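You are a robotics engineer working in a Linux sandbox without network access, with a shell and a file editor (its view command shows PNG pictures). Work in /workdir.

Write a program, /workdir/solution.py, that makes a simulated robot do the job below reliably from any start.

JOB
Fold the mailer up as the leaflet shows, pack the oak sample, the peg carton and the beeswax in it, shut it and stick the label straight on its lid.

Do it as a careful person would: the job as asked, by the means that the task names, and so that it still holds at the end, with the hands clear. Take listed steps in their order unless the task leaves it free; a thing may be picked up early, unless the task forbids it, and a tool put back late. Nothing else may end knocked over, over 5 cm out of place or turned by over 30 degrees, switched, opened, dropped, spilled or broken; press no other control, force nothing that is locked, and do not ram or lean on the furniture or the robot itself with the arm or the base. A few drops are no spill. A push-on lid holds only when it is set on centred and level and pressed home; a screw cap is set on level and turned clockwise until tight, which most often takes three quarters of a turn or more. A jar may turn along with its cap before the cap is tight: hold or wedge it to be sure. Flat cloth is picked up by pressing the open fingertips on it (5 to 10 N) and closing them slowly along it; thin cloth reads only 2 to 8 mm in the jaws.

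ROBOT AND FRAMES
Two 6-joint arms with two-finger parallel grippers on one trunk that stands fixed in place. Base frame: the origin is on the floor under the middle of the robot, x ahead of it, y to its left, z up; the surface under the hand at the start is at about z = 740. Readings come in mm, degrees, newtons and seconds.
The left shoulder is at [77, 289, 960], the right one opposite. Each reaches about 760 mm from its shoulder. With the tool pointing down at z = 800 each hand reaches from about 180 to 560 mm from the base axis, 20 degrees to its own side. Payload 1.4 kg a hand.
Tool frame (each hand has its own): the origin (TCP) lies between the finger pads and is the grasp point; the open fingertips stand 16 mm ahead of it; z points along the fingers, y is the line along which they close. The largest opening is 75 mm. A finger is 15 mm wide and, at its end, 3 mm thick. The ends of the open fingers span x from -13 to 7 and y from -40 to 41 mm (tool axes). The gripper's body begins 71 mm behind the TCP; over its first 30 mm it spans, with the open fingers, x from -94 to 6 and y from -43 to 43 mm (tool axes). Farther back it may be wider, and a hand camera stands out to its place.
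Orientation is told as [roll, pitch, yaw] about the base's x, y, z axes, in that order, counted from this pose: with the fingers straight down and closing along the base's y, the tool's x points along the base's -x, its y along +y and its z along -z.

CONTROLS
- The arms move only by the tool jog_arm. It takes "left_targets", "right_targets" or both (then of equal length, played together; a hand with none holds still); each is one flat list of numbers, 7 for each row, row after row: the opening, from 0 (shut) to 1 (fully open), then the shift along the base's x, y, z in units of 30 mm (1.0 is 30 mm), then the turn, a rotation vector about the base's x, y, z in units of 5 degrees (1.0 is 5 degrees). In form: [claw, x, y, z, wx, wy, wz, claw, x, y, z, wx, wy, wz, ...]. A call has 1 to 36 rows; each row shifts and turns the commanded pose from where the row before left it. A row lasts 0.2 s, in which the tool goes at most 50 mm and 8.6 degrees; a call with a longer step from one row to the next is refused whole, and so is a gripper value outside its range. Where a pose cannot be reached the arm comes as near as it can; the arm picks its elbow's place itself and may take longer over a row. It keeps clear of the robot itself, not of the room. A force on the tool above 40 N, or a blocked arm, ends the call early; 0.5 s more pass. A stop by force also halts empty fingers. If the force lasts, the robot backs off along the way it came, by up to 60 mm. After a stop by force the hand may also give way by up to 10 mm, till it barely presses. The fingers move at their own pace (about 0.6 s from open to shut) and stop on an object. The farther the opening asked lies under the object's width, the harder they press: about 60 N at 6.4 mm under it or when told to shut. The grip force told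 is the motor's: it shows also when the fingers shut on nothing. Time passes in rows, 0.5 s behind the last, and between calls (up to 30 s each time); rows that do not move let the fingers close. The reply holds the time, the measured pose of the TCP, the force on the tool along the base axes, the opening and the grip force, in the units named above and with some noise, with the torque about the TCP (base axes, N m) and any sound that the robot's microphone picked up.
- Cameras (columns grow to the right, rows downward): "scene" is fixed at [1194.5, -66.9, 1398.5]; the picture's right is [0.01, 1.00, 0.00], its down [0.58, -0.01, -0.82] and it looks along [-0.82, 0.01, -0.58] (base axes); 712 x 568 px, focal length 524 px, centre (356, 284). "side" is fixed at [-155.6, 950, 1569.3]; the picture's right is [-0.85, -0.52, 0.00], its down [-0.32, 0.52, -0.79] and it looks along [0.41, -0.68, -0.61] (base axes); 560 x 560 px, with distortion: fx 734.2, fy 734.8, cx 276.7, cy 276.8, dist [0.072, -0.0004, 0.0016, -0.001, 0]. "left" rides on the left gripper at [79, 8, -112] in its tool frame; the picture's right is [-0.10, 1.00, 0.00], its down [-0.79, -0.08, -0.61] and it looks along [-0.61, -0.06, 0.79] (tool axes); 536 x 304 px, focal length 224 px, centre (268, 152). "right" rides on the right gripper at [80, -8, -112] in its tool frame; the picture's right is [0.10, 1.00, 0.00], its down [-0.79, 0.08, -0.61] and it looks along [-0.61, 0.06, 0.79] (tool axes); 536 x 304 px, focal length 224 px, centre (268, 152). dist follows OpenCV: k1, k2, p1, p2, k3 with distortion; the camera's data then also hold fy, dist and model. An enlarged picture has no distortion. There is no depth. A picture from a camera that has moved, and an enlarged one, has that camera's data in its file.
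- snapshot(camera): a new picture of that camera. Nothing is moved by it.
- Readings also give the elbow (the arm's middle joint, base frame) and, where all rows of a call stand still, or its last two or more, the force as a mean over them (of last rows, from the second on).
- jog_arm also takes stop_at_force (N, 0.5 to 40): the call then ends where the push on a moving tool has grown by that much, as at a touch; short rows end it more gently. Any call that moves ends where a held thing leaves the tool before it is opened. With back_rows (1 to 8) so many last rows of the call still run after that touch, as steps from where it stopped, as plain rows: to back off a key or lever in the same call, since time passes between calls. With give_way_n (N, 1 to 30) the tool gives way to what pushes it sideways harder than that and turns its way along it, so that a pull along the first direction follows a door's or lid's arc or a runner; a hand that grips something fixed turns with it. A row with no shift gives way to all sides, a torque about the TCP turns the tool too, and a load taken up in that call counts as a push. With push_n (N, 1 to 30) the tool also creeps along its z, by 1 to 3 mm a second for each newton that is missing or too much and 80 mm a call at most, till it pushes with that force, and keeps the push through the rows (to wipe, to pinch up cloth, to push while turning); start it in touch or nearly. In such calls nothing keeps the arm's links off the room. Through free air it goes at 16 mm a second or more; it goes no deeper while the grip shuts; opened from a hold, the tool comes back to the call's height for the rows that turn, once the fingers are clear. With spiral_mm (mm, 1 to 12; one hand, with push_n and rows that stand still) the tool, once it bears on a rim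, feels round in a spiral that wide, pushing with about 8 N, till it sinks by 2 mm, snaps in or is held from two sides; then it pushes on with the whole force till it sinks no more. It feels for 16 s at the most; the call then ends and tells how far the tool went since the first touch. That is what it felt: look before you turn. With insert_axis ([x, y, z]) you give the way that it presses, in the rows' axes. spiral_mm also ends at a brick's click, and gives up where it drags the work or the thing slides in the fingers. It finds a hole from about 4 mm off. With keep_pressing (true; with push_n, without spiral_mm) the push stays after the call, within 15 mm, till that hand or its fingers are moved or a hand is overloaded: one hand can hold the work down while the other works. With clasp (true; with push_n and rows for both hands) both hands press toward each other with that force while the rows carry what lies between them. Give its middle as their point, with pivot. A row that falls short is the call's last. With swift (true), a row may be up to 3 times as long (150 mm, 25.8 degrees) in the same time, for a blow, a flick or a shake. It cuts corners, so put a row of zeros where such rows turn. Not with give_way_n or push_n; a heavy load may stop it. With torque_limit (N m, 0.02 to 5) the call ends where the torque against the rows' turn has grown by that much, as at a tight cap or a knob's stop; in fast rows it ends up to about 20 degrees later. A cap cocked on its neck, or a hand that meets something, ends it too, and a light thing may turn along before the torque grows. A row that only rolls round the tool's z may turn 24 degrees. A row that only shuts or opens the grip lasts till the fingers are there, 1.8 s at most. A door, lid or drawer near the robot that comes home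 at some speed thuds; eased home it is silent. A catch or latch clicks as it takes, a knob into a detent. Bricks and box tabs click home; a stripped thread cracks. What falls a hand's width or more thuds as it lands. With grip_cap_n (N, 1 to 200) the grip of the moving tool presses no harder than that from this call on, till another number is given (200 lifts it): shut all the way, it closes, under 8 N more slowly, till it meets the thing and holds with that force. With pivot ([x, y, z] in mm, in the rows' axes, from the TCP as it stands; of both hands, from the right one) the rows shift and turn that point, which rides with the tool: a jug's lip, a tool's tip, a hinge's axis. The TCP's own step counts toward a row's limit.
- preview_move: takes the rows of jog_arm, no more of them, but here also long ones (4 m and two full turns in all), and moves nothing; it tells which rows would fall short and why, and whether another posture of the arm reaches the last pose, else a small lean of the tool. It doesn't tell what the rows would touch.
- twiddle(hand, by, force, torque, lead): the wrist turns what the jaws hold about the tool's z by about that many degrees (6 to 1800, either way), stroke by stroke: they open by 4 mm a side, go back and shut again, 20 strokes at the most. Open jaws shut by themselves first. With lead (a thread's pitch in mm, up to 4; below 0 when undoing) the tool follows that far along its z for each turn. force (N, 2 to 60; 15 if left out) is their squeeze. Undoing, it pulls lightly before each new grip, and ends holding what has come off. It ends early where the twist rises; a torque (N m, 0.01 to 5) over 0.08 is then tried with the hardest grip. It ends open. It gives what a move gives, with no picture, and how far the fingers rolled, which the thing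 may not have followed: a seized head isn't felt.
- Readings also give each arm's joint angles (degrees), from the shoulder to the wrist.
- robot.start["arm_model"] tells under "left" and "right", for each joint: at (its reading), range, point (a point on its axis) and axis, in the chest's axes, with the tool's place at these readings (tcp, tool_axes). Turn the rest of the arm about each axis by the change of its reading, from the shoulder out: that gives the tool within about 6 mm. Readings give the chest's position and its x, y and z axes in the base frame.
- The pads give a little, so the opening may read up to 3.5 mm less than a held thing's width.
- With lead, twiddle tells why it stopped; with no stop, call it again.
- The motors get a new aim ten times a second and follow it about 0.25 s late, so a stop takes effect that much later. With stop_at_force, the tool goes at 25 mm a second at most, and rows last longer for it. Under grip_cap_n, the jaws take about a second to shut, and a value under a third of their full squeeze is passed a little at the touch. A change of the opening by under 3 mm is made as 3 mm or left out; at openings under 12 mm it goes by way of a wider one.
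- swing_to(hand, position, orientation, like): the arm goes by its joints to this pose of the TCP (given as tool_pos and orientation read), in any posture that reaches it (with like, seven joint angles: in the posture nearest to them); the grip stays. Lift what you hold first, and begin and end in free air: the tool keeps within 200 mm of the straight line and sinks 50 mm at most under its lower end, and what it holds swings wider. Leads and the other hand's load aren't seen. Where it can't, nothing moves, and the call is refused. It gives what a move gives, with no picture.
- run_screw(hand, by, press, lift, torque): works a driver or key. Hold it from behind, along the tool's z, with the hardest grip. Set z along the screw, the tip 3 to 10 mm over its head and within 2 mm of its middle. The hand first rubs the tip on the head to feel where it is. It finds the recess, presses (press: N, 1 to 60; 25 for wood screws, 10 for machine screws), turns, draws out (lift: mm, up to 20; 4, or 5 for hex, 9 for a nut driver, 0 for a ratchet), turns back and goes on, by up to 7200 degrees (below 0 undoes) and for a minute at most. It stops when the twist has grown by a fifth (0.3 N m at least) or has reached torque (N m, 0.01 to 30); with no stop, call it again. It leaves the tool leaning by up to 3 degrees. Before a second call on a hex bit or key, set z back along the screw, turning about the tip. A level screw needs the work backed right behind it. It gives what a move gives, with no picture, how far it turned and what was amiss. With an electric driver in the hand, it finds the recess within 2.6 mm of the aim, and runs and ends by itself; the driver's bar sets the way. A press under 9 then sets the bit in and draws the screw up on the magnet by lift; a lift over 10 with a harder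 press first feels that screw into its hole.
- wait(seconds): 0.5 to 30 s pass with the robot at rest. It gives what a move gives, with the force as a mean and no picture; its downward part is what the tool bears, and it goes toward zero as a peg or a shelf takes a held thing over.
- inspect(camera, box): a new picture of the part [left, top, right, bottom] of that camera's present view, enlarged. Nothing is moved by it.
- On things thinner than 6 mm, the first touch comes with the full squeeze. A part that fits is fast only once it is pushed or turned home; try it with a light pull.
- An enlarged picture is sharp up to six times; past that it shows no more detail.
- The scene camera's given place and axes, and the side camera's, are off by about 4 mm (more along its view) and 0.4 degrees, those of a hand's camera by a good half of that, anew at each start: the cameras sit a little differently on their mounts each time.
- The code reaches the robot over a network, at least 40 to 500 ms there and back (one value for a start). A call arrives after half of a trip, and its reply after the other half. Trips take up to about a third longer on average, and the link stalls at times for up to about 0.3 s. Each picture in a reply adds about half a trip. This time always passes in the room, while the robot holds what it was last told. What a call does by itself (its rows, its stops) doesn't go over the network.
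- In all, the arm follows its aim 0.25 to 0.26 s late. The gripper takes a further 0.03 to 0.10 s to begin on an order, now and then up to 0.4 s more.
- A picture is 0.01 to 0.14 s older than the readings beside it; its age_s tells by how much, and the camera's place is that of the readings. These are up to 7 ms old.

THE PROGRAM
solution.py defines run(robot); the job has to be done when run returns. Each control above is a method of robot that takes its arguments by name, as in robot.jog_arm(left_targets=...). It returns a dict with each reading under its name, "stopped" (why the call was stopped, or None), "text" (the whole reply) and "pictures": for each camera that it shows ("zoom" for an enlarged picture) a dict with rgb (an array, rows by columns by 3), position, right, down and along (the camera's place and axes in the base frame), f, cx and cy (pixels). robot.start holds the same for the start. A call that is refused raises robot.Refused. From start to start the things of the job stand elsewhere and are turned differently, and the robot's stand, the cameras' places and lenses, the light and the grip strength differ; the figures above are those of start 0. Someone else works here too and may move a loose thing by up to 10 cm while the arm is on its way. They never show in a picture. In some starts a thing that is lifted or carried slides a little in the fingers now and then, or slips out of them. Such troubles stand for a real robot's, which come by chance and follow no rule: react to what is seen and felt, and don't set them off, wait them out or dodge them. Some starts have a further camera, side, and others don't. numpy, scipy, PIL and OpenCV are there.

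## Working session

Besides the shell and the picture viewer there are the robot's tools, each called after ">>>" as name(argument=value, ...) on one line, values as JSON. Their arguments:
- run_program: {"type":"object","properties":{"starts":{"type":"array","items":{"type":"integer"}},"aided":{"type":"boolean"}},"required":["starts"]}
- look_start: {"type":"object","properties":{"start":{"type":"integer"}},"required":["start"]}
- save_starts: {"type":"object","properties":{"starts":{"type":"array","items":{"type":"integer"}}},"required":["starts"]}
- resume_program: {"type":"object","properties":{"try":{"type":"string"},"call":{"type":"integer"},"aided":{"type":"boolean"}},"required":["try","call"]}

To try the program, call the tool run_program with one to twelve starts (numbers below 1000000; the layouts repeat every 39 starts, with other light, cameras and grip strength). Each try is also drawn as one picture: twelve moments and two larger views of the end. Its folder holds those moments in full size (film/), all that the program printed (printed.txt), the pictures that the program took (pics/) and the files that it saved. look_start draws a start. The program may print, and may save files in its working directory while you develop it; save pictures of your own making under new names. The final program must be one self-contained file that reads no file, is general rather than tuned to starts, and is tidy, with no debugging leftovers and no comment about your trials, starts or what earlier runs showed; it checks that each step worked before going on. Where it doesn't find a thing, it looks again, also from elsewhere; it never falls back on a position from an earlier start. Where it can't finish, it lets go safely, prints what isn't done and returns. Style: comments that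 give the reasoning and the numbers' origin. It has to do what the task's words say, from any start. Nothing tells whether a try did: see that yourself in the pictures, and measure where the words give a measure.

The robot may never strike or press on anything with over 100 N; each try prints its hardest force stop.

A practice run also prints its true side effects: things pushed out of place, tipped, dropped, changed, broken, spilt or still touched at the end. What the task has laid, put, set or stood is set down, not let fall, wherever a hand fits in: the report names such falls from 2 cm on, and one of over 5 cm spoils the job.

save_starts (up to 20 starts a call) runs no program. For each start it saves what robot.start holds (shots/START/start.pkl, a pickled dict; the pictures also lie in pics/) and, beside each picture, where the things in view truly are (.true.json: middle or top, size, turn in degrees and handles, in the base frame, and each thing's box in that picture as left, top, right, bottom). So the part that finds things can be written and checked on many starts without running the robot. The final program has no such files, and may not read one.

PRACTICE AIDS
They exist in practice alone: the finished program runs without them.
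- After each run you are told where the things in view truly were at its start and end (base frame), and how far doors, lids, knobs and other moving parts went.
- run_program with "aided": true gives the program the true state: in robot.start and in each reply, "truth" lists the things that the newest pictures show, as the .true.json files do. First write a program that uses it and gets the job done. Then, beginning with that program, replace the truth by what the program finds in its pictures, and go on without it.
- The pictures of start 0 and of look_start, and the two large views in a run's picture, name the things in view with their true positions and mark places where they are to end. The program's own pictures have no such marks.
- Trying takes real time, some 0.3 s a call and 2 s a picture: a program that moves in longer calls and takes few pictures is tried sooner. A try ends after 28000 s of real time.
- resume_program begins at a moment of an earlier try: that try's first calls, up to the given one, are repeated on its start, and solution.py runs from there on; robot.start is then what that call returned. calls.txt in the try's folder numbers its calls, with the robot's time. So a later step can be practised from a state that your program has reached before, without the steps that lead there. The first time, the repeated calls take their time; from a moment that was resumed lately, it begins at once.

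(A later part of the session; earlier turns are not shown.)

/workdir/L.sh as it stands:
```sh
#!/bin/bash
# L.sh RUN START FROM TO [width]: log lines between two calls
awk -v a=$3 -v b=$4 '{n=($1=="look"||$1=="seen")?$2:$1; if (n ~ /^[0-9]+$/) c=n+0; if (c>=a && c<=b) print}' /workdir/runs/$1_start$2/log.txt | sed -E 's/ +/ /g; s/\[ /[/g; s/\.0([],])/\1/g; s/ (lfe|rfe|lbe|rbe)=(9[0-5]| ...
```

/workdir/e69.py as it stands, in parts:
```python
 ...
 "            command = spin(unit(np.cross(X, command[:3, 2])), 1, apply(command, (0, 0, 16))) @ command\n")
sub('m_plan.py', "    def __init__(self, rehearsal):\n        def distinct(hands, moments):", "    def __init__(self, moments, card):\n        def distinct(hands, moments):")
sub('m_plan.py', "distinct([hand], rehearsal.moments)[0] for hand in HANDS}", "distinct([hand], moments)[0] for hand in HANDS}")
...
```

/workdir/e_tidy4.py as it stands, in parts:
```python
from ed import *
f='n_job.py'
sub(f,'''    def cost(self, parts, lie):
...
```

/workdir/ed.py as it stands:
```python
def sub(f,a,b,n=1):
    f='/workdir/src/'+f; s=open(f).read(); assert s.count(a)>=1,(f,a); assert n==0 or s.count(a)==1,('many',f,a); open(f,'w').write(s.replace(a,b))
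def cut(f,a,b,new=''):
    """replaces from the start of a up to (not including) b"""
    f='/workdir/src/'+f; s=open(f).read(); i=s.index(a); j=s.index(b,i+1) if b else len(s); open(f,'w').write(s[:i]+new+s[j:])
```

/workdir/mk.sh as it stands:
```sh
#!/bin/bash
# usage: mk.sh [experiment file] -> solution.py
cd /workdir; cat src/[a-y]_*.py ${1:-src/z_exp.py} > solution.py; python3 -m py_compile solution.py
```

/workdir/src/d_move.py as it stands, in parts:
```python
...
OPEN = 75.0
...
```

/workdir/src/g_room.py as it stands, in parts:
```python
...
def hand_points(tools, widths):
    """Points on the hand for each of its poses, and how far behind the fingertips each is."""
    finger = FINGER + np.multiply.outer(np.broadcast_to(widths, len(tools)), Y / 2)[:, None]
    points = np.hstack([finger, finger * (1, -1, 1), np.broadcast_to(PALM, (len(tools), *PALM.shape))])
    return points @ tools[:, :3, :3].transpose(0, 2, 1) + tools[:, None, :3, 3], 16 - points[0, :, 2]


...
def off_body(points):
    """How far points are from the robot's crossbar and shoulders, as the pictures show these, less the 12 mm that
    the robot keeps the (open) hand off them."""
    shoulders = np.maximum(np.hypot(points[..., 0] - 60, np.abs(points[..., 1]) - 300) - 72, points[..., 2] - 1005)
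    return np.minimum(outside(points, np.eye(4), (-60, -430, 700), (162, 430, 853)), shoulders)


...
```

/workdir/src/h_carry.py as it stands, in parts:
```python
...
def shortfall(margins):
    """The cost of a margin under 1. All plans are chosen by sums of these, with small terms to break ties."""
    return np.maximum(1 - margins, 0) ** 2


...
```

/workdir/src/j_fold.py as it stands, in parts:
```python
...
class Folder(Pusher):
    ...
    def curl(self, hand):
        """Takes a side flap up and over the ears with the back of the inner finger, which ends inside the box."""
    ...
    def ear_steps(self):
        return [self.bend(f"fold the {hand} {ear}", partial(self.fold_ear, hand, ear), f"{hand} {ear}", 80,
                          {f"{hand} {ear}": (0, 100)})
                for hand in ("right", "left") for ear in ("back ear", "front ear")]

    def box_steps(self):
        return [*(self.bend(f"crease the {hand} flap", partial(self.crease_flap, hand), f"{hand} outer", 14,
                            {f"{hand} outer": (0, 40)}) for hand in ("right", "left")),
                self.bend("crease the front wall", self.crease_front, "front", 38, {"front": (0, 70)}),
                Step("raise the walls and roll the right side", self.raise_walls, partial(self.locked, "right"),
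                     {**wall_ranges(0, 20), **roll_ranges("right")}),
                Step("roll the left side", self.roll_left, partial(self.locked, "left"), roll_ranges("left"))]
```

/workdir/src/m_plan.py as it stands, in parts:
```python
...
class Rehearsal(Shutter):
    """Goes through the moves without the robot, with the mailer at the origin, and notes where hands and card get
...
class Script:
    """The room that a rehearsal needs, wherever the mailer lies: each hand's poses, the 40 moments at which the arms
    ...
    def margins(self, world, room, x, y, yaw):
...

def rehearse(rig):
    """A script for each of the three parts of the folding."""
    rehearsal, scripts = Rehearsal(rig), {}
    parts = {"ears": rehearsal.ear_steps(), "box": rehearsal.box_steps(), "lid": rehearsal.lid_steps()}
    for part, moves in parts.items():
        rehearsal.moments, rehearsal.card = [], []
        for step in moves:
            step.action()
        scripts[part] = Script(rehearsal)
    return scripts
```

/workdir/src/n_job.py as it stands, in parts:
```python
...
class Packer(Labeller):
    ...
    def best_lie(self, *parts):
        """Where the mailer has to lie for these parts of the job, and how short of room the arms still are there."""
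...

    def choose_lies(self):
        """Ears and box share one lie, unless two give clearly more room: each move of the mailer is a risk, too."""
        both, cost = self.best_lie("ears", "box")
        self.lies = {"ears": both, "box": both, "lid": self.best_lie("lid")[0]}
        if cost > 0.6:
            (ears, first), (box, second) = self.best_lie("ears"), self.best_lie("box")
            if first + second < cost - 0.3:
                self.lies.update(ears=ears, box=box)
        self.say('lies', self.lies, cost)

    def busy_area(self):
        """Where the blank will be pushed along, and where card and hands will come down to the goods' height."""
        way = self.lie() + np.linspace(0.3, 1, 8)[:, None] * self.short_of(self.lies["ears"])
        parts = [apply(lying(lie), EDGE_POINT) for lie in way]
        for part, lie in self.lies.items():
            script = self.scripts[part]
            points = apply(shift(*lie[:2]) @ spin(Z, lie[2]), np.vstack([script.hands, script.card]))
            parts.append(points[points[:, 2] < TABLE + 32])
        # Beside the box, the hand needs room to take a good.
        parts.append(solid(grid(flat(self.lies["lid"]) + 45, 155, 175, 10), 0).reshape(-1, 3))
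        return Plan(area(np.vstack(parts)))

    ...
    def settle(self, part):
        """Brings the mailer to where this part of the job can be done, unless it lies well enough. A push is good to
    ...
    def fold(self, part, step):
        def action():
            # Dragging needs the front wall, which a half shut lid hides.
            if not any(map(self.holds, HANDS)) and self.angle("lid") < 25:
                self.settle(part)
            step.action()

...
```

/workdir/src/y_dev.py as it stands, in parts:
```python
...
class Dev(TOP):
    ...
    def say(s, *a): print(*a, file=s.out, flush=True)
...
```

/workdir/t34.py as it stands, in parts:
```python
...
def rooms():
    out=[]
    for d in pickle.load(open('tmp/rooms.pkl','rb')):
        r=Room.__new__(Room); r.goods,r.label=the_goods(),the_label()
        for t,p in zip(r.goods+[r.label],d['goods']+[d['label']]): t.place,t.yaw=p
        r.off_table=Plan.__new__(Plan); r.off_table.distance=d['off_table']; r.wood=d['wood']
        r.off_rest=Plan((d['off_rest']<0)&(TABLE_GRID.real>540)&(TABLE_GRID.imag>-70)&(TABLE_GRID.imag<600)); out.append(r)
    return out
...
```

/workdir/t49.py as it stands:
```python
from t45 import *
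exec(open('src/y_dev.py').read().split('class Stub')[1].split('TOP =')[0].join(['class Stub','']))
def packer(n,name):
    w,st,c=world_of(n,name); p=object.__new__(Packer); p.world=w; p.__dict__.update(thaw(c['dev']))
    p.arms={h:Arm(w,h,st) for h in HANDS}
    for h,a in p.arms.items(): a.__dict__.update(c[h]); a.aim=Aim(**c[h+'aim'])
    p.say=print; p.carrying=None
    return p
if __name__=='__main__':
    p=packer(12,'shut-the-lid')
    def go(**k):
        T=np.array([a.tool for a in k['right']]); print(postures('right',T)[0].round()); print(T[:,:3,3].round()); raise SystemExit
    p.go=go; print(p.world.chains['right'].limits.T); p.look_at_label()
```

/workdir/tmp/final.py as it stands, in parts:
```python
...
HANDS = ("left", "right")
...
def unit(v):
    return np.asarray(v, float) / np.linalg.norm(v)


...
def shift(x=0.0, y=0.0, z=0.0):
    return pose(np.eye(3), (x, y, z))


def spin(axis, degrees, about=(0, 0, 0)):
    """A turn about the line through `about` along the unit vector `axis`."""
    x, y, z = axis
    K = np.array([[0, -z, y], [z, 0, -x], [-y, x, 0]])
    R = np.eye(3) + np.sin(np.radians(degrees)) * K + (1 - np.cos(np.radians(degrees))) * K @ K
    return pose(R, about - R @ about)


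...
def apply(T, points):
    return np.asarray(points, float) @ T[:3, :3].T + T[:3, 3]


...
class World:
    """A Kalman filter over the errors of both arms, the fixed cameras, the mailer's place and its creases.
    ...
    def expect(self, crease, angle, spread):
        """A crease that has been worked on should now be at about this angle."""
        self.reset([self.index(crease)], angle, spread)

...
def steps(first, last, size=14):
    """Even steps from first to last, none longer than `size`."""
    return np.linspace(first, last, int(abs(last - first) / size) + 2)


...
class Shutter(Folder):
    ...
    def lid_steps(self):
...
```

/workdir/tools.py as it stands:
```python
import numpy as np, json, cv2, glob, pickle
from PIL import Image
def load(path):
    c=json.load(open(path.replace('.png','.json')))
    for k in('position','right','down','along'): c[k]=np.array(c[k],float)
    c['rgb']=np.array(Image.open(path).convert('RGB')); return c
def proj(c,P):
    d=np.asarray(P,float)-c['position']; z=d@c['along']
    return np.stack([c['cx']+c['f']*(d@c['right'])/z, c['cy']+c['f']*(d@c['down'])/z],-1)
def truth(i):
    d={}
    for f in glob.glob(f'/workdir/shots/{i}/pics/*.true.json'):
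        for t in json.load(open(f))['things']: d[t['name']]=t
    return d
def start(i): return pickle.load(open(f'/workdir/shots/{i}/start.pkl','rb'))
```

```bash
cd /workdir; cat > e70.py <<'EOF'
from ed import *
cut('m_plan.py', 'def rehearse(rig):', None, '''def rehearse(rig):
    """A script for each of the three parts of the folding, and one for each of their steps."""
    rehearsal, scripts = Rehearsal(rig), {}
    parts = {"ears": rehearsal.ear_steps(), "box": rehearsal.box_steps(), "lid": rehearsal.lid_steps()}
    for part, moves in parts.items():
        rehearsal.moments, rehearsal.card = [], []
        for step in moves:
            moments, card = len(rehearsal.moments), len(rehearsal.card)
            step.action()
            scripts[step.what] = Script(rehearsal.moments[moments:], rehearsal.card[card:])
        scripts[part] = Script(rehearsal.moments, rehearsal.card)
    return scripts
''')
cut('n_job.py', "    def choose_lies(self):", "    def busy_area", '''    def choose_lies(self):
        """Ears and box share one lie. A part, or a single step, only gets its own where that gives clearly more room:
        each move of the mailer is a risk, too."""
        both, cost = self.best_lie("ears", "box")
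        self.lies = {"ears": both, "box": both, "lid": self.best_lie("lid")[0]}
        if cost > 0.6:
            (ears, first), (box, second) = self.best_lie("ears"), self.best_lie("box")
            if first + second < cost - 0.3:
                self.lies.update(ears=ears, box=box)
        for part, moves in (("ears", self.ear_steps()), ("box", self.box_steps())):
            for step in moves:
                cost = self.cost([step.what], self.lies[part])
                if cost > 1:
                    lie, least = self.best_lie(step.what)
                    if least < cost - 0.7:
                        self.lies[step.what] = lie
        self.say('lies', self.lies, cost)

''')
sub('n_job.py', "                self.settle(part)\n            step.action()", "                self.settle(step.what if step.what in self.lies else part)\n            step.action()")
EOF
python3 e70.py; export OMP_NUM_THREADS=1; ./mk.sh; cat dv.py; cat > t87.py <<'EOF'
from dv import *
import t34
class R: pass
def make(i):
    r=R(); r.start=start(i); p=object.__new__(Packer); p.robot=r; p.world=World(r.start); p.room=t34.rooms()[i]; p.say=lambda *a:None
    return p
for i in map(int,sys.argv[1:]):
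    p=make(i); t=time.time(); p.scripts=rehearse(p); t1=time.time()-t; p.choose_lies()
    print(i,'%.0f %.0f s'%(t1,time.time()-t),{k:v.round().astype(int).tolist() for k,v in p.lies.items()})
    for part,moves in (("ears", p.ear_steps()), ("box", p.box_steps())):
        for st in moves:
            for key in {part, st.what if st.what in p.lies else part}:
                m=p.scripts[st.what].margins(p.world,p.room,*p.lies[key])
                if shortfall(m).sum()>0.4: print('    ',st.what[:28].ljust(28),key[:8].ljust(8),'%.1f'%shortfall(m).sum(),m.round(1))
EOF
python3 t87.py 0 3 27 9
```

```text
import sys,pickle,glob,json,time
from PIL import Image
for f in sorted(glob.glob('/workdir/src/[a-x]_*.py')): exec(compile(open(f).read(),f,'exec'))
np.set_printoptions(precision=2,suppress=True,linewidth=200)
from tools import truth,start
def draw(w,v,reach=2,k=1.5):
    e,J,m,f=w.misses(v,reach)
    im=cv2.resize(v.rgb.clip(0,255).astype(np.uint8),None,fx=k,fy=k,interpolation=cv2.INTER_CUBIC)
    for p,ok,b,mm in zip(e.pixels,f,e.bare,m):
        cv2.circle(im,tuple(np.round(((p+.5)*k-.5)*8).astype(int)),10,((0,255,0) if b else (0,255,255)) if ok and abs(mm)<1.2 else (255,0,0),-1,cv2.LINE_AA,3)
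    return im
def sheet(ims,cols,name='/workdir/tmp/m.png'):
    h=max(i.shape[0] for i in ims); w=max(i.shape[1] for i in ims)
    S=np.zeros((h*(-(-len(ims)//cols)),w*cols,3),np.uint8)
    for k,i in enumerate(ims): S[k//cols*h:k//cols*h+i.shape[0],k%cols*w:k%cols*w+i.shape[1]]=i
    Image.fromarray(S).save(name)
def fits(d):
    with open(d+'/fits.pkl','rb') as f:
        while f.peek(1): yield pickle.load(f)
0 2 7 s {'ears': [355, -152, -90], 'box': [343, -125, -88], 'lid': [390, 1, -90]}
     fold the right front ear     ears     0.4 [ 5.5  0.5  0.6  8.2  1.9  6.1 17.4  4.2  1.4  8.1  3.1]
     fold the left front ear      ears     0.5 [ 5.7  0.5  0.5  8.2  1.9  4.7 17.1  3.7  1.4  8.8  3.4]
     crease the left flap         box      0.4 [ 7.2  0.6  0.5  8.2  1.3  5.8 12.4  4.4  1.9 11.9  3.2]
3 2 9 s {'ears': [316, 28, -109], 'box': [367, -101, -80], 'lid': [390, 1, -90], 'crease the front wall': [345, -3, -120]}
     fold the right front ear     ears     2.3 [ 3.7  0.9 -0.5  2.   1.9  2.3 14.7  4.   2.8  6.9  1.1]
     crease the right flap        box      1.5 [0.  0.3 1.  8.2 1.1 2.8 5.9 4.5 1.6 7.5 4.8]
     crease the left flap         box      0.6 [ 1.8  0.3  0.8  8.2  1.3  6.2 13.6  4.2  1.6  7.2  4. ]
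     crease the front wall        box      1.8 [-0.1  0.3  1.7  8.2  1.3  1.6 10.3  4.5  1.6  5.5  3.3]
     crease the front wall        crease t 0.7 [3.  0.6 0.5 8.2 0.9 0.5 7.8 4.  3.4 8.1 1.6]
     raise the walls and roll the box      1.0 [0.3 0.3 1.8 8.2 1.4 2.  9.9 4.6 1.6 3.9 2.7]
27 2 8 s {'ears': [314, 42, -96], 'box': [366, 45, -118], 'lid': [390, 0, -90], 'fold the right front ear': [403, 32, -116], 'fold the left front ear': [381, 30, -113]}
     fold the right front ear     fold the 1.1 [2.4 0.3 0.2 7.7 1.9 1.1 6.8 4.8 4.7 7.2 3.1]
     fold the right front ear     ears     2.3 [ 3.   1.  -0.5  3.7  1.9  3.6 16.2  2.9  3.7  7.8  1.7]
     fold the left front ear      ears     2.3 [ 3.1  1.  -0.5  6.3  1.9  3.6 16.5  2.3  4.5  7.8  2.1]
9 1 5 s {'ears': [395, 44, -98], 'box': [395, 44, -98], 'lid': [390, 1, -90]}
```

```bash
cd /workdir; for s in 3 42 81 120 159 27 66 105 144 0 39 78 117 156; do for f in runs/0[67]*_start$s; do [ -f $f/log.txt ] && echo "$f $(grep -c TROUBLE $f/log.txt) $(grep -E '^==' $f/log.txt | tail -1| cut -c1-50) $(grep TROUBLE $f/log.txt | cut -c9-60 | sort | uniq -c | tr '\n' ';' | tr -s ' ')"; done; done; python3 t53.py 079 159
```

```text
runs/061_start3 5 == fold the left front ear done at call 345 t=518  4 crease the right flap the mailer has been moved; 1 fold the right back ear the mailer could not be brou;
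runs/070_start120 4 == fold the left front ear done at call 324 t=565  4 crease the right flap the mailer has been moved;
runs/073_start120 5 == shut the lid done at call 785 t=1414  1 pack the peg carton stopped in row 6 (left hand): th; 4 take the label the label cannot be reached;
runs/074_start120 0  
runs/079_start159 8 == crease the left flap done at call 509 t=794  1 crease the front wall stopped in row 16 (right hand); 2 crease the front wall stopped in row 17 (right hand); 1 crease the front wall stopped in row 2 (right hand):; 1 crease the right flap the card is not in the jaws; 3 fold the right front ear a pose is out of reach;
runs/067_start105 2 == stick the label done at call 754 t=1172  1 fold the right front ear a pose is out of reach; 1 pack stopped in row 8 (left hand): the held thing le;
runs/078_start144 1 == stick the label done at call 725 t=1258  1 fold the right front ear a pose is out of reach;
runs/060_start0 4 == fold the left front ear done at call 219 t=304  4 crease the right flap a pose was out of reach;
runs/061_start0 0 == stick the label done at call 639 t=1037 
runs/068_start78 0 == stick the label done at call 657 t=1019 
runs/070_start117 0 == stick the label done at call 696 t=1041 
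runs/079_start156 4 == crease the front wall done at call 334 t=597  1 raise the walls and roll the right side a pose is ou; 3 raise the walls and roll the right side the card is ;
hand card bar table apart | L range, room, bar | R ...
ears [ 319.9   25.6 -109.4] ears [ 1.6  0.9 -0.5  1.3  1.9  2.1  4.6  3.5  2.9  5.2  1.2] 2.28
ears [ 319.9   25.6 -109.4] box [-0.5  0.9 -1.2  8.2  0.7  2.   8.1  3.   1.7  4.4  0.3] 7.59
ears [ 319.9   25.6 -109.4] lid [ 2.5  9.3  0.1  8.2  0.9 -1.6 11.2  0.8  1.5  6.8  0.2] 8.16
box [ 366.4 -105.2  -80.3] ears [-1.7 -2.2 -0.3  7.   1.9  2.9  6.4  3.4  1.9  3.3  3.8] 19.48
box [ 366.4 -105.2  -80.3] box [-0.1  0.2  0.8  8.2  1.1  1.5  5.8  3.4  1.9  3.9  2.6] 1.8
box [ 366.4 -105.2  -80.3] lid [ 1.7  2.6  2.4  8.2  0.9  2.3 10.4  1.3 -2.   6.2  2.4] 8.99
lid [389.9  -0.5 -90. ] ears [ 1.8 -4.5  2.7  8.2  1.9  2.   3.   4.1  2.3  4.8  4.1] 30.62
lid [389.9  -0.5 -90. ] box [ 2.4 -4.5  2.1  8.2  0.9  1.3  6.6  4.3  1.6  6.1  4. ] 30.63
lid [389.9  -0.5 -90. ] lid [ 3.5  9.9  4.4  8.2  0.9  2.9 13.1  1.2  3.3  5.6  3.1] 0.01
['mailer', 'oak sample', 'mailer inside', 'peg carton', 'beeswax', 'label', 'mailer right front ear', 'label feeder', 'mailer front wall', 'mailer left front ear', 'mailer right outer wall', 'mailer right wall top', 'mailer right inner wall', 'mailer left wall top', 'mailer left inner wall', 'mailer left outer wall', 'mailer right back ear', 'mailer right lid wing', 'mailer back wall', 'mailer leaflet']
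```

View /workdir/tmp/m.png

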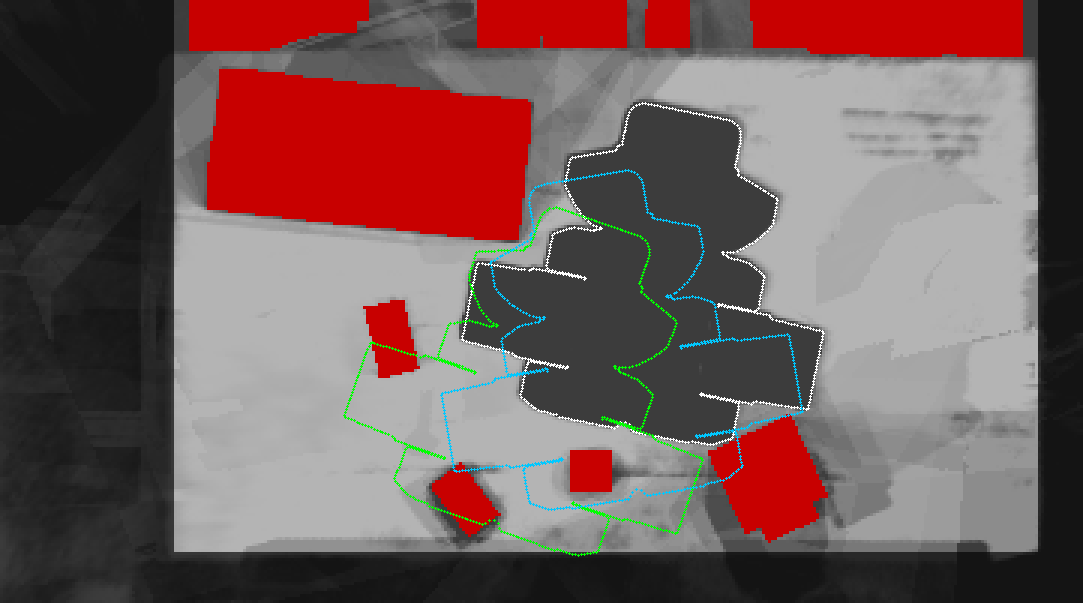

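```bash
cd /workdir; cat > e71.py <<'EOF'
from ed import *
cut('n_job.py', "    def choose_lies(self):", "    def busy_area", '''    def choose_lies(self):
        """Ears and box share one lie. Each of them, or a single step of the box, only gets its own where that gives
        clearly more room: each move of the mailer is a risk, too."""
        both, cost = self.best_lie("ears", "box")
        self.lies = {"ears": both, "box": both, "lid": self.best_lie("lid")[0]}
        if cost > 0.6:
            (ears, first), (box, second) = self.best_lie("ears"), self.best_lie("box")
            if first + second < cost - 0.3:
                self.lies.update(ears=ears, box=box)
        for step in self.box_steps():
            cost = self.cost([step.what], self.lies["box"])
            if cost > 1:
                lie, least = self.best_lie(step.what)
                if least < cost - 0.7:
                    self.lies[step.what] = lie
        self.say('lies', self.lies)

''')
EOF
python3 e71.py; export OMP_NUM_THREADS=1; ./mk.sh; python3 t87.py $(seq 0 38) | grep -v "^   " | cut -c1-170 | awk '{ if (NF>16) print }'; V=9 python3 fake.py 9 | cut -c1-160 | grep -E "TROUBLE|END|Err|FAIL"
```

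```text
3 1 8 s {'ears': [316, 28, -109], 'box': [367, -101, -80], 'lid': [390, 1, -90], 'crease the front wall': [345, -3, -120]}
END 570 1000.6000000000004 cpu 30 wall 30 MB 473 < 
```

```bash
cd /workdir; ./L.sh 079 156 380 410 230; cat > t88.py <<'EOF'
from dv import *
class R: pass
r=R(); r.start=start(0); p=object.__new__(Packer); p.robot=r
for lie in ((343,-125,-88),(367,-101,-80),(390,0,-90),(366,45,-118)):
  for hand in HANDS:
    reh=Rehearsal(p)
    for k,a in (('outer',52),('top',41),('inner',66)): reh.world.expect(f'{hand} {k}',a,1)
    reh.curl(hand)
    T=shift(*lie[:2])@spin(Z,lie[2]); out=[]
    for m in reh.moments[:22]:
        c=T@m[hand].tool; d0=off_body(hand_points(c[None],OPEN)[0]).min(); n=0
        while n<15 and off_body(hand_points(c[None],OPEN)[0]).min()<=6:
            c=spin(unit(np.cross(X,c[:3,2])),1,apply(c,(0,0,16)))@c; n+=1
        out.append('%d/%d'%(d0,n))
    print(lie,hand,' '.join(out))
EOF
python3 t88.py
```

```text
 look 381 224/329 [336.4 -100.1 -94.5] fr=51 ba=92 li=-29 ro=19 lo=18 | M=337,-103,741,-94,0 low=17 bw=92 row=18
387 t=703 pinched: r [90 -59 64] err[2 -4 -1] w2.2 g59 F[-3 4 0] M=337,-103,742,-94,0 low=17 row=18 fw=50
388 t=705 front: r [91 -11 46] err[3 1 2] w2.9 g5 F[2 -7 5] M=338,-104,741,-94,0 row=18 low=17 fw=92
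390 t=708 up: r [91 -11 46] err[3 1 1] w2.1 g60 F[0 -1 16] M=339,-104,741,-93,0 row=18 low=17 fw=92
391 t=711 both: l [-86 -4 65] err[1 -7 -1] w67.3 g0 F[-2 -2 24] M=339,-104,741,-93,0 row=18 low=17 fw=92
395 t=719 alone: l [-86 -4 65] err[0 -7 -1] w67.3 g0 F[-1 -2 23] M=339,-104,741,-93,0 low=17 fw=92 bw=92
396 t=720 closed: l [-86 -4 65] err[0 -7 -2] w63.1 g0 F[-2 -2 23] M=339,-104,741,-94,0 low=17 fw=92 bw=92
397 t=721 spread: l [-87 -6 66] err[0 -9 -1] w70.7 g0 F[-1 -2 25] M=339,-104,741,-93,0 low=17 fw=87 bw=91
 look 399 221/357 [338.4 -101.3 -93.6] fr=87 ba=91 li=-33 ro=19 lo=18 | M=339,-104,741,-93,0 low=17 fw=87 bw=91
403 t=734 upright: r [92 -13 131] err[-2 -1 1] w74.5 g0 F[1 3 0] M=339,-104,741,-93,0 riw=7 rwt=8 low=17 row=84
404 t=736 level: r [38 -21 70] err[4 -2 -5] w70.5 g0 F[2 4 5] M=339,-104,741,-93,0 rwt=67 riw=35 row=90 low=17 fw=86
405 t=738 45: r [56 -23 37] err[6 -4 -4] w49.3 g1 F[2 -5 4] M=339,-104,741,-93,0 row=89 riw=73 rwt=73 low=17 fw=86
406 t=740 72: r [66 -22 31] err[-3 -3 1] w27.9 g0 F[2 -3 2] M=339,-104,741,-93,0 riw=82 row=89 rwt=76 low=17 fw=86
407 t=742 pinched 0: r [88 -23 28] err[0 -4 -3] w10.7 g2 F[2 -1 0] M=339,-104,741,-93,0 riw=109 row=90 rwt=69 low=17 fw=86
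410 t=748 drawn down: r [90 -23 27] err[1 -4 1] w9.8 g28 F[6 -3 20] M=339,-104,741,-93,0 riw=110 row=90 rwt=70 low=17 fw=86
(343, -125, -88) left 113/0 90/0 66/0 46/0 25/0 12/0 8/0 15/0 22/0 22/0 24/0 26/0 33/0 38/0 41/0 44/0 40/0 40/0 40/0 40/0 40/0 41/0
(343, -125, -88) right 127/0 111/0 84/0 64/0 40/0 30/0 27/0 32/0 38/0 38/0 39/0 41/0 45/0 49/0 50/0 52/0 48/0 47/0 47/0 47/0 47/0 48/0
(367, -101, -80) left 102/0 75/0 55/0 34/0 19/0 8/0 -3/6 6/0 17/0 17/0 20/0 23/0 32/0 42/0 47/0 51/0 48/0 48/0 49/0 49/0 50/0 51/0
(367, -101, -80) right 179/0 176/0 145/0 121/0 98/0 94/0 90/0 92/0 94/0 94/0 94/0 94/0 93/0 91/0 89/0 86/0 83/0 82/0 82/0 82/0 83/0 83/0
(390, 0, -90) left 165/0 144/0 117/0 98/0 71/0 66/0 64/0 70/0 76/0 76/0 78/0 80/0 83/0 87/0 91/0 92/0 89/0 89/0 89/0 90/0 90/0 91/0
(390, 0, -90) right 165/0 144/0 117/0 98/0 71/0 66/0 64/0 70/0 76/0 76/0 78/0 80/0 83/0 87/0 91/0 92/0 89/0 89/0 89/0 90/0 90/0 91/0
(366, 45, -118) left 239/0 233/0 231/0 209/0 185/0 180/0 177/0 172/0 168/0 168/0 161/0 154/0 147/0 139/0 131/0 122/0 121/0 119/0 118/0 117/0 117/0 118/0
(366, 45, -118) right 46/0 23/0 12/0 9/0 16/0 -3/8 -23/15 -33/15 -30/15 -30/15 -12/15 -6/11 0/4 10/0 21/0 31/0 26/0 26/0 26/0 27/0 28/0 30/0
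```

>>> run_program(starts=[195,198,234,237,165,166,167,168,169,170,171,172], aided=true)

```text
start 195: the program ran to its end; ended at 1285 s after 660 calls; force stops 1, the hardest at 40 N; side effects: none; picture: runs/080_start195/film.png
truly, at the start (base frame, mm): mailer middle [351.0, -181.0, 741.0], turned -100.0 degrees; oak sample middle [370.0, 132.0, 748.0], turned -42.0 degrees; mailer inside top [355.0, -181.0, 743.0], turned -100.0 degrees; peg carton middle [431.0, 276.0, 748.0], turned -57.0 degrees; beeswax middle [258.0, 293.0, 748.0], turned -12.0 degrees; label middle [443.0, -487.0, 815.0], turned -50.0 degrees; mailer left inner wall middle [386.0, 20.0, 741.0], turned to 0.0 degrees (shut 90.0, open 0.0); mailer left wall top middle [379.0, -17.0, 741.0], turned to 0.0 degrees (shut 90.0, open 0.0); mailer front wall middle [259.0, -164.0, 741.0], turned to 0.0 degrees (shut 90.0, open 0.0); mailer right outer wall middle [329.0, -307.0, 741.0], turned to -0.0 degrees (shut 90.0, open 0.0); mailer left front ear middle [280.0, -50.0, 741.0], turned to -0.0 degrees (shut 90.0, open 0.0); mailer right front ear middle [240.0, -279.0, 741.0], turned to -0.0 degrees (shut 90.0, open 0.0); mailer left outer wall middle [373.0, -54.0, 741.0], turned to -0.0 degrees (shut 90.0, open 0.0); mailer back wall middle [443.0, -197.0, 741.0], turned to -0.0 degrees (shut 90.0, open 0.0); mailer right wall top middle [322.0, -344.0, 741.0], turned to 0.0 degrees (shut 90.0, open 0.0); mailer right back ear middle [421.0, -311.0, 741.0], turned to 0.0 degrees (shut 90.0, open 0.0)
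truly, at the end (base frame, mm): label middle [393.0, -26.0, 810.0], turned 89.0 degrees; mailer left wall top middle [398.0, 85.0, 810.0], turned to 93.0 degrees (shut 90.0, open 0.0); mailer right wall top middle [391.0, -95.0, 810.0], turned to 93.8 degrees (shut 90.0, open 0.0); mailer left outer wall middle [398.0, 88.0, 776.0], turned to 89.6 degrees (shut 90.0, open 0.0); mailer right outer wall middle [391.0, -98.0, 776.0], turned to 89.6 degrees (shut 90.0, open 0.0); mailer left inner wall middle [398.0, 81.0, 776.0], turned to 86.4 degrees (shut 90.0, open 0.0); mailer right inner wall middle [391.0, -91.0, 776.0], turned to 85.6 degrees (shut 90.0, open 0.0); mailer right lid wing middle [393.0, -84.0, 783.0], turned to 97.2 degrees (shut 90.0, open 0.0); mailer lid middle [395.0, -5.0, 808.0], turned to 91.5 degrees (shut 90.0, open 0.0); mailer front wall middle [335.0, -3.0, 776.0], turned to 89.4 degrees (shut 90.0, open 0.0); label feeder middle [469.0, -466.0, 777.0], turned -50.0 degrees; mailer leaflet middle [687.0, 185.0, 873.0], turned -93.0 degrees
truly, parts that move: mailer left inner wall turns from 90 (shut) to 0 (open) degrees: 0 at the start, -0.5 to 105.1 on the way, 86.4 at the end; mailer left wall top turns from 90 (shut) to 0 (open) degrees: 0 at the start, -0.7 to 98.2 on the way, 93 at the end; mailer front wall turns from 90 (shut) to 0 (open) degrees: 0 at the start, -1 to 92.3 on the way, 89.4 at the end; mailer right outer wall turns from 90 (shut) to 0 (open) degrees: -0 at the start, -2.3 to 90.4 on the way, 89.6 at the end; mailer left front ear turns from 90 (shut) to 0 (open) degrees: -0 at the start, -0 to 172 on the way, 89.5 at the end; mailer right front ear turns from 90 (shut) to 0 (open) degrees: -0 at the start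, -0 to 172 on the way, 91 at the end; mailer left outer wall turns from 90 (shut) to 0 (open) degrees: -0 at the start, -3.4 to 90.4 on the way, 89.6 at the end; mailer back wall turns from 90 (shut) to 0 (open) degrees: -0 at the start, -0.5 to 92.3 on the way, 90.8 at the end

start 198: the program ran to its end; ended at 1878 s after 1214 calls; force stops 0; side effects: none; picture: runs/080_start198/film.png
truly, at the start (base frame, mm): mailer middle [456.0, -129.0, 741.0], turned -101.0 degrees; oak sample middle [451.0, 205.0, 748.0], turned 13.0 degrees; mailer inside top [460.0, -130.0, 743.0], turned -101.0 degrees; peg carton middle [233.0, 109.0, 748.0], turned -146.0 degrees; beeswax middle [276.0, -62.0, 748.0], turned -104.0 degrees; label middle [242.0, -312.0, 815.0], turned -65.0 degrees; label feeder middle [272.0, -298.0, 777.0], turned -65.0 degrees; mailer left front ear middle [388.0, 3.0, 741.0], turned to -0.0 degrees (shut 90.0, open 0.0); mailer right front ear middle [343.0, -225.0, 741.0], turned to -0.0 degrees (shut 90.0, open 0.0); mailer front wall middle [365.0, -111.0, 741.0], turned to 0.0 degrees (shut 90.0, open 0.0); mailer right outer wall middle [431.0, -255.0, 741.0], turned to -0.0 degrees (shut 90.0, open 0.0); mailer right wall top middle [424.0, -292.0, 741.0], turned to 0.0 degrees (shut 90.0, open 0.0); mailer left outer wall middle [481.0, -4.0, 741.0], turned to -0.0 degrees (shut 90.0, open 0.0); mailer left wall top middle [488.0, 34.0, 741.0], turned to 0.0 degrees (shut 90.0, open 0.0); mailer left inner wall middle [496.0, 70.0, 741.0], turned to 0.0 degrees (shut 90.0, open 0.0); mailer right inner wall middle [417.0, -328.0, 741.0], turned to 0.0 degrees (shut 90.0, open 0.0)
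truly, at the end (base frame, mm): mailer middle [390.0, -59.0, 742.0], turned -83.0 degrees; oak sample middle [496.0, 289.0, 748.0], turned 0.0 degrees; mailer inside top [394.0, -59.0, 743.0], turned -83.0 degrees; peg carton middle [362.0, 329.0, 748.0], turned 180.0 degrees; beeswax middle [279.0, 285.0, 748.0], turned -26.0 degrees; label middle [241.0, -313.0, 815.0], turned -65.0 degrees; mailer left inner wall middle [364.0, 142.0, 742.0], turned to 0.0 degrees (shut 90.0, open 0.0); mailer right inner wall middle [416.0, -261.0, 742.0], turned to 0.0 degrees (shut 90.0, open 0.0); mailer left wall top middle [369.0, 105.0, 742.0], turned to -0.0 degrees (shut 90.0, open 0.0); mailer right wall top middle [411.0, -224.0, 742.0], turned to -0.0 degrees (shut 90.0, open 0.0); mailer left outer wall middle [374.0, 68.0, 742.0], turned to 0.0 degrees (shut 90.0, open 0.0); mailer right outer wall middle [406.0, -186.0, 742.0], turned to 0.0 degrees (shut 90.0, open 0.0); label feeder middle [271.0, -299.0, 777.0], turned -65.0 degrees; mailer left front ear middle [287.0, 18.0, 768.0], turned to 90.0 degrees (shut 90.0, open 0.0); mailer right front ear middle [314.0, -186.0, 745.0], turned to 7.3 degrees (shut 90.0, open 0.0); mailer right back ear middle [494.0, -147.0, 766.0], turned to 65.7 degrees (shut 90.0, open 0.0)
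truly, parts that move: mailer left front ear turns from 90 (shut) to 0 (open) degrees: -0 at the start, -0 to 172 on the way, 90 at the end; mailer right front ear turns from 90 (shut) to 0 (open) degrees: -0 at the start, -0 to 24 on the way, 7.3 at the end; mailer front wall turns from 90 (shut) to 0 (open) degrees: 0 at the start, 0 to 0.6 on the way, 0.4 at the end; mailer right outer wall turns from 90 (shut) to 0 (open) degrees: -0 at the start, -0 to 0.4 on the way, 0 at the end; mailer right wall top turns from 90 (shut) to 0 (open) degrees: 0 at the start, -0.3 to 0.6 on the way, -0 at the end; mailer left outer wall turns from 90 (shut) to 0 (open) degrees: -0 at the start, -0.1 to 0.3 on the way, 0 at the end; mailer left wall top turns from 90 (shut) to 0 (open) degrees: 0 at the start, 0 to 0.1 on the way, -0 at the end; mailer left inner wall turns from 90 (shut) to 0 (open) degrees: 0 at the start, 0 to 0.1 on the way, 0 at the end
Trying to fold the right back ear: the mailer could not be brought within reach
Trying to crease the right flap: the mailer could not be brought within reach
Trying to crease the right flap: the mailer could not be brought within reach
Trying to crease the right flap: the card is not in the jaws
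Trying to crease the right flap: the card is not in the jaws

start 234: the program ran to its end; ended at 1143 s after 675 calls; force stops 0; side effects: none; picture: runs/080_start234/film.png
truly, at the start (base frame, mm): mailer middle [351.0, -181.0, 741.0], turned -100.0 degrees; oak sample middle [370.0, 132.0, 748.0], turned -42.0 degrees; mailer inside top [355.0, -181.0, 743.0], turned -100.0 degrees; peg carton middle [431.0, 276.0, 748.0], turned -57.0 degrees; beeswax middle [258.0, 293.0, 748.0], turned -12.0 degrees; label middle [443.0, -487.0, 815.0], turned -50.0 degrees; mailer left inner wall middle [386.0, 20.0, 741.0], turned to 0.0 degrees (shut 90.0, open 0.0); mailer left wall top middle [379.0, -17.0, 741.0], turned to 0.0 degrees (shut 90.0, open 0.0); mailer front wall middle [259.0, -164.0, 741.0], turned to 0.0 degrees (shut 90.0, open 0.0); mailer left front ear middle [280.0, -50.0, 741.0], turned to -0.0 degrees (shut 90.0, open 0.0); mailer left outer wall middle [373.0, -54.0, 741.0], turned to -0.0 degrees (shut 90.0, open 0.0); mailer right front ear middle [240.0, -279.0, 741.0], turned to -0.0 degrees (shut 90.0, open 0.0); mailer back wall middle [443.0, -197.0, 741.0], turned to -0.0 degrees (shut 90.0, open 0.0); mailer right outer wall middle [329.0, -307.0, 741.0], turned to -0.0 degrees (shut 90.0, open 0.0); mailer left back ear middle [462.0, -82.0, 741.0], turned to 0.0 degrees (shut 90.0, open 0.0); mailer right wall top middle [322.0, -344.0, 741.0], turned to 0.0 degrees (shut 90.0, open 0.0)
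truly, at the end (base frame, mm): label middle [388.0, -14.0, 810.0], turned 91.0 degrees; mailer left wall top middle [388.0, 93.0, 810.0], turned to 93.2 degrees (shut 90.0, open 0.0); mailer right wall top middle [390.0, -87.0, 810.0], turned to 93.0 degrees (shut 90.0, open 0.0); mailer left outer wall middle [388.0, 97.0, 776.0], turned to 89.6 degrees (shut 90.0, open 0.0); mailer right outer wall middle [390.0, -90.0, 776.0], turned to 89.6 degrees (shut 90.0, open 0.0); mailer left inner wall middle [388.0, 90.0, 776.0], turned to 86.2 degrees (shut 90.0, open 0.0); mailer left lid wing middle [390.0, 83.0, 783.0], turned to 94.0 degrees (shut 90.0, open 0.0); mailer right inner wall middle [390.0, -83.0, 776.0], turned to 86.4 degrees (shut 90.0, open 0.0); mailer right lid wing middle [391.0, -77.0, 783.0], turned to 94.4 degrees (shut 90.0, open 0.0); mailer lid middle [390.0, 3.0, 808.0], turned to 91.5 degrees (shut 90.0, open 0.0); mailer front wall middle [330.0, 3.0, 776.0], turned to 89.4 degrees (shut 90.0, open 0.0); label feeder middle [469.0, -466.0, 777.0], turned -50.0 degrees; mailer leaflet middle [686.0, 185.0, 873.0], turned -94.0 degrees
truly, parts that move: mailer left inner wall turns from 90 (shut) to 0 (open) degrees: 0 at the start, -0.1 to 102.7 on the way, 86.2 at the end; mailer left wall top turns from 90 (shut) to 0 (open) degrees: 0 at the start, -0.3 to 98.2 on the way, 93.2 at the end; mailer front wall turns from 90 (shut) to 0 (open) degrees: 0 at the start, -1.1 to 92.3 on the way, 89.4 at the end; mailer left front ear turns from 90 (shut) to 0 (open) degrees: -0 at the start, -0 to 172 on the way, 89.5 at the end; mailer left outer wall turns from 90 (shut) to 0 (open) degrees: -0 at the start, -2.6 to 90.4 on the way, 89.6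 at the end; mailer right front ear turns from 90 (shut) to 0 (open) degrees: -0 at the start, -0 to 172 on the way, 91 at the end; mailer back wall turns from 90 (shut) to 0 (open) degrees: -0 at the start, -0.2 to 92.3 on the way, 90.9 at the end; mailer right outer wall turns from 90 (shut) to 0 (open) degrees: -0 at the start, -3.9 to 90.4 on the way, 89.6 at the end
Trying to pack the peg carton: stopped in row 5 (left hand): the held thing left the tool; the commanded pose is now the measured one

start 237: the program ran to its end; ended at 823 s after 438 calls; force stops 2, the hardest at 79 N; side effects: none; picture: runs/080_start237/film.png
truly, at the start (base frame, mm): mailer middle [456.0, -129.0, 741.0], turned -101.0 degrees; oak sample middle [451.0, 205.0, 748.0], turned 13.0 degrees; mailer inside top [460.0, -130.0, 743.0], turned -101.0 degrees; peg carton middle [233.0, 109.0, 748.0], turned -146.0 degrees; beeswax middle [276.0, -62.0, 748.0], turned -104.0 degrees; label middle [242.0, -312.0, 815.0], turned -65.0 degrees; label feeder middle [272.0, -298.0, 777.0], turned -65.0 degrees; mailer right front ear middle [343.0, -225.0, 741.0], turned to -0.0 degrees (shut 90.0, open 0.0); mailer front wall middle [365.0, -111.0, 741.0], turned to 0.0 degrees (shut 90.0, open 0.0); mailer right outer wall middle [431.0, -255.0, 741.0], turned to -0.0 degrees (shut 90.0, open 0.0); mailer right wall top middle [424.0, -292.0, 741.0], turned to 0.0 degrees (shut 90.0, open 0.0); mailer right inner wall middle [417.0, -328.0, 741.0], turned to 0.0 degrees (shut 90.0, open 0.0); mailer left front ear middle [388.0, 3.0, 741.0], turned to -0.0 degrees (shut 90.0, open 0.0); mailer right back ear middle [524.0, -261.0, 741.0], turned to 0.0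 degrees (shut 90.0, open 0.0); mailer back wall middle [548.0, -147.0, 741.0], turned to -0.0 degrees (shut 90.0, open 0.0); mailer left outer wall middle [481.0, -4.0, 741.0], turned to -0.0 degrees (shut 90.0, open 0.0)
truly, at the end (base frame, mm): mailer middle [328.0, 15.0, 742.0], turned -107.0 degrees; oak sample middle [523.0, 295.0, 748.0], turned -90.0 degrees; mailer inside top [332.0, 14.0, 744.0], turned -107.0 degrees; peg carton middle [344.0, 345.0, 748.0], turned -179.0 degrees; beeswax middle [277.0, 276.0, 748.0], turned -34.0 degrees; label middle [242.0, -312.0, 815.0], turned -65.0 degrees; mailer right inner wall middle [271.0, -174.0, 776.0], turned to 0.6 degrees (shut 90.0, open 0.0); mailer left inner wall middle [385.0, 205.0, 772.0], turned to 0.7 degrees (shut 90.0, open 0.0); mailer right wall top middle [281.0, -141.0, 764.0], turned to 0.6 degrees (shut 90.0, open 0.0); mailer left wall top middle [375.0, 171.0, 761.0], turned to 0.5 degrees (shut 90.0, open 0.0); mailer right outer wall middle [291.0, -106.0, 753.0], turned to 17.6 degrees (shut 90.0, open 0.0); mailer left outer wall middle [364.0, 136.0, 751.0], turned to 15.4 degrees (shut 90.0, open 0.0); label feeder middle [272.0, -298.0, 777.0], turned -65.0 degrees; mailer right front ear middle [214.0, -43.0, 768.0], turned to 92.9 degrees (shut 90.0, open 0.0); mailer left front ear middle [265.0, 127.0, 768.0], turned to 92.3 degrees (shut 90.0, open 0.0); mailer left back ear middle [443.0, 74.0, 768.0], turned to 90.4 degrees (shut 90.0, open 0.0)
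truly, parts that move: mailer right front ear turns from 90 (shut) to 0 (open) degrees: -0 at the start, -0 to 172 on the way, 92.9 at the end; mailer front wall turns from 90 (shut) to 0 (open) degrees: 0 at the start, -1.7 to 2.6 on the way, 0.7 at the end; mailer right outer wall turns from 90 (shut) to 0 (open) degrees: -0 at the start, -4.6 to 47.7 on the way, 17.6 at the end; mailer right wall top turns from 90 (shut) to 0 (open) degrees: 0 at the start, -1.1 to 9.6 on the way, 0.6 at the end; mailer right inner wall turns from 90 (shut) to 0 (open) degrees: 0 at the start, -0.9 to 8.8 on the way, 0.6 at the end; mailer left front ear turns from 90 (shut) to 0 (open) degrees: -0 at the start, -0 to 172 on the way, 92.3 at the end; mailer right back ear turns from 90 (shut) to 0 (open) degrees: 0 at the start, 0 to 172 on the way, 91.7 at the end; mailer back wall turns from 90 (shut) to 0 (open) degrees: -0 at the start, -7.3 to 0.3 on the way, -1.4 at the end
Trying to crease the right flap: stopped in row 14 (right hand): the force on the tool passed its limit at 60 N (the readings are from after the stop); the commanded pose is now the measured one
Trying to crease the front wall: a pose is out of reach
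Trying to crease the front wall: a pose is out of reach
Trying to crease the front wall: a pose is out of reach
Trying to crease the front wall: a pose is out of reach

start 165: the program ran to its end; ended at 1249 s after 713 calls; force stops 0; side effects: none; picture: runs/080_start165/film.png
truly, at the start (base frame, mm): mailer middle [403.0, 6.0, 741.0], turned -109.0 degrees; oak sample middle [360.0, 247.0, 748.0], turned 64.0 degrees; mailer inside top [407.0, 5.0, 743.0], turned -109.0 degrees; peg carton middle [572.0, 336.0, 748.0], turned 71.0 degrees; beeswax middle [589.0, 137.0, 748.0], turned -68.0 degrees; label middle [500.0, -325.0, 815.0], turned -85.0 degrees; mailer right outer wall middle [362.0, -115.0, 741.0], turned to -0.0 degrees (shut 90.0, open 0.0); mailer right front ear middle [279.0, -75.0, 741.0], turned to -0.0 degrees (shut 90.0, open 0.0); mailer left front ear middle [353.0, 146.0, 741.0], turned to -0.0 degrees (shut 90.0, open 0.0); mailer right wall top middle [350.0, -151.0, 741.0], turned to 0.0 degrees (shut 90.0, open 0.0); mailer right inner wall middle [338.0, -186.0, 741.0], turned to 0.0 degrees (shut 90.0, open 0.0); mailer front wall middle [315.0, 36.0, 741.0], turned to 0.0 degrees (shut 90.0, open 0.0); mailer left wall top middle [456.0, 163.0, 741.0], turned to 0.0 degrees (shut 90.0, open 0.0); mailer left inner wall middle [468.0, 198.0, 741.0], turned to 0.0 degrees (shut 90.0, open 0.0); mailer left outer wall middle [444.0, 127.0, 741.0], turned to -0.0 degrees (shut 90.0, open 0.0); mailer right back ear middle [453.0, -134.0, 741.0], turned to 0.0 degrees (shut 90.0, open 0.0)
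truly, at the end (base frame, mm): label middle [393.0, -16.0, 810.0], turned -89.0 degrees; mailer left wall top middle [400.0, 97.0, 810.0], turned to 93.0 degrees (shut 90.0, open 0.0); mailer right wall top middle [400.0, -83.0, 810.0], turned to 93.1 degrees (shut 90.0, open 0.0); mailer left outer wall middle [400.0, 100.0, 776.0], turned to 89.6 degrees (shut 90.0, open 0.0); mailer right outer wall middle [400.0, -87.0, 776.0], turned to 89.6 degrees (shut 90.0, open 0.0); mailer left inner wall middle [400.0, 93.0, 776.0], turned to 86.4 degrees (shut 90.0, open 0.0); mailer right inner wall middle [400.0, -79.0, 776.0], turned to 86.3 degrees (shut 90.0, open 0.0); mailer left lid wing middle [401.0, 87.0, 783.0], turned to 94.6 degrees (shut 90.0, open 0.0); mailer right lid wing middle [401.0, -74.0, 783.0], turned to 93.0 degrees (shut 90.0, open 0.0); label feeder middle [533.0, -322.0, 777.0], turned -85.0 degrees; mailer lid middle [400.0, 7.0, 808.0], turned to 91.1 degrees (shut 90.0, open 0.0); mailer front wall middle [340.0, 7.0, 776.0], turned to 89.3 degrees (shut 90.0, open 0.0); mailer leaflet middle [784.0, 358.0, 873.0], turned -93.0 degrees
truly, parts that move: mailer right outer wall turns from 90 (shut) to 0 (open) degrees: -0 at the start, -2.5 to 90.4 on the way, 89.6 at the end; mailer right front ear turns from 90 (shut) to 0 (open) degrees: -0 at the start, -0 to 172 on the way, 89.6 at the end; mailer left front ear turns from 90 (shut) to 0 (open) degrees: -0 at the start, -0 to 172 on the way, 89.5 at the end; mailer right wall top turns from 90 (shut) to 0 (open) degrees: 0 at the start, -0.2 to 97.7 on the way, 93.1 at the end; mailer right inner wall turns from 90 (shut) to 0 (open) degrees: 0 at the start, -0.1 to 104.4 on the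 way, 86.3 at the end; mailer front wall turns from 90 (shut) to 0 (open) degrees: 0 at the start, -1.5 to 92.3 on the way, 89.3 at the end; mailer left wall top turns from 90 (shut) to 0 (open) degrees: 0 at the start, -1.3 to 98.3 on the way, 93 at the end; mailer left inner wall turns from 90 (shut) to 0 (open) degrees: 0 at the start, -0.9 to 104.6 on the way, 86.4 at the end

start 166: the program ran to its end; ended at 1171 s after 627 calls; force stops 0; side effects: none; picture: runs/080_start166/film.png
truly, at the start (base frame, mm): mailer middle [374.0, -68.0, 741.0], turned -106.0 degrees; oak sample middle [582.0, 151.0, 748.0], turned -108.0 degrees; mailer inside top [378.0, -69.0, 743.0], turned -106.0 degrees; peg carton middle [432.0, 296.0, 748.0], turned -166.0 degrees; beeswax middle [310.0, 185.0, 748.0], turned 161.0 degrees; label middle [481.0, -500.0, 815.0], turned -68.0 degrees; mailer right outer wall middle [339.0, -191.0, 741.0], turned to -0.0 degrees (shut 90.0, open 0.0); mailer right wall top middle [329.0, -227.0, 741.0], turned to 0.0 degrees (shut 90.0, open 0.0); mailer right inner wall middle [319.0, -263.0, 741.0], turned to 0.0 degrees (shut 90.0, open 0.0); mailer right back ear middle [431.0, -205.0, 741.0], turned to 0.0 degrees (shut 90.0, open 0.0); mailer right front ear middle [254.0, -154.0, 741.0], turned to -0.0 degrees (shut 90.0, open 0.0); mailer back wall middle [465.0, -93.0, 741.0], turned to -0.0 degrees (shut 90.0, open 0.0); mailer front wall middle [285.0, -42.0, 741.0], turned to 0.0 degrees (shut 90.0, open 0.0); mailer right lid wing middle [523.0, -222.0, 741.0], turned to 0.0 degrees (shut 90.0, open 0.0); mailer left front ear middle [318.0, 70.0, 741.0], turned to -0.0 degrees (shut 90.0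, open 0.0); mailer lid middle [553.0, -118.0, 741.0], turned to -0.0 degrees (shut 90.0, open 0.0)
truly, at the end (base frame, mm): label middle [374.0, -51.0, 811.0], turned 91.0 degrees; mailer left wall top middle [367.0, 60.0, 810.0], turned to 93.1 degrees (shut 90.0, open 0.0); mailer right wall top middle [370.0, -120.0, 810.0], turned to 93.2 degrees (shut 90.0, open 0.0); mailer left outer wall middle [367.0, 64.0, 776.0], turned to 89.6 degrees (shut 90.0, open 0.0); mailer right outer wall middle [370.0, -123.0, 776.0], turned to 89.6 degrees (shut 90.0, open 0.0); mailer left inner wall middle [367.0, 57.0, 776.0], turned to 86.3 degrees (shut 90.0, open 0.0); mailer right inner wall middle [370.0, -116.0, 776.0], turned to 86.2 degrees (shut 90.0, open 0.0); mailer left lid wing middle [369.0, 50.0, 783.0], turned to 94.2 degrees (shut 90.0, open 0.0); mailer lid middle [369.0, -30.0, 808.0], turned to 91.4 degrees (shut 90.0, open 0.0); mailer front wall middle [309.0, -31.0, 776.0], turned to 89.4 degrees (shut 90.0, open 0.0); mailer back wall middle [427.0, -29.0, 776.0], turned to 90.7 degrees (shut 90.0, open 0.0); label feeder middle [511.0, -487.0, 777.0], turned -68.0 degrees; mailer leaflet middle [778.0, 200.0, 873.0], turned -90.0 degrees
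truly, parts that move: mailer right outer wall turns from 90 (shut) to 0 (open) degrees: -0 at the start, -3.5 to 90.4 on the way, 89.6 at the end; mailer right wall top turns from 90 (shut) to 0 (open) degrees: 0 at the start, -0.9 to 98.3 on the way, 93.2 at the end; mailer right inner wall turns from 90 (shut) to 0 (open) degrees: 0 at the start, -0.5 to 100.4 on the way, 86.2 at the end; mailer right back ear turns from 90 (shut) to 0 (open) degrees: 0 at the start, 0 to 172 on the way, 89.5 at the end; mailer right front ear turns from 90 (shut) to 0 (open) degrees: -0 at the start, -0 to 172 on the way, 89.5 at the end; mailer back wall turns from 90 (shut) to 0 (open) degrees: -0 at the start, -0.1 to 92.3 on the way, 90.7 at the end; mailer front wall turns from 90 (shut) to 0 (open) degrees: 0 at the start, -1.4 to 92.3 on the way, 89.4 at the end; mailer right lid wing turns from 90 (shut) to 0 (open) degrees: 0 at the start, 0 to 172 on the way, 94 at the end

start 167: the program ran to its end; ended at 1240 s after 675 calls; force stops 0; side effects: none; picture: runs/080_start167/film.png
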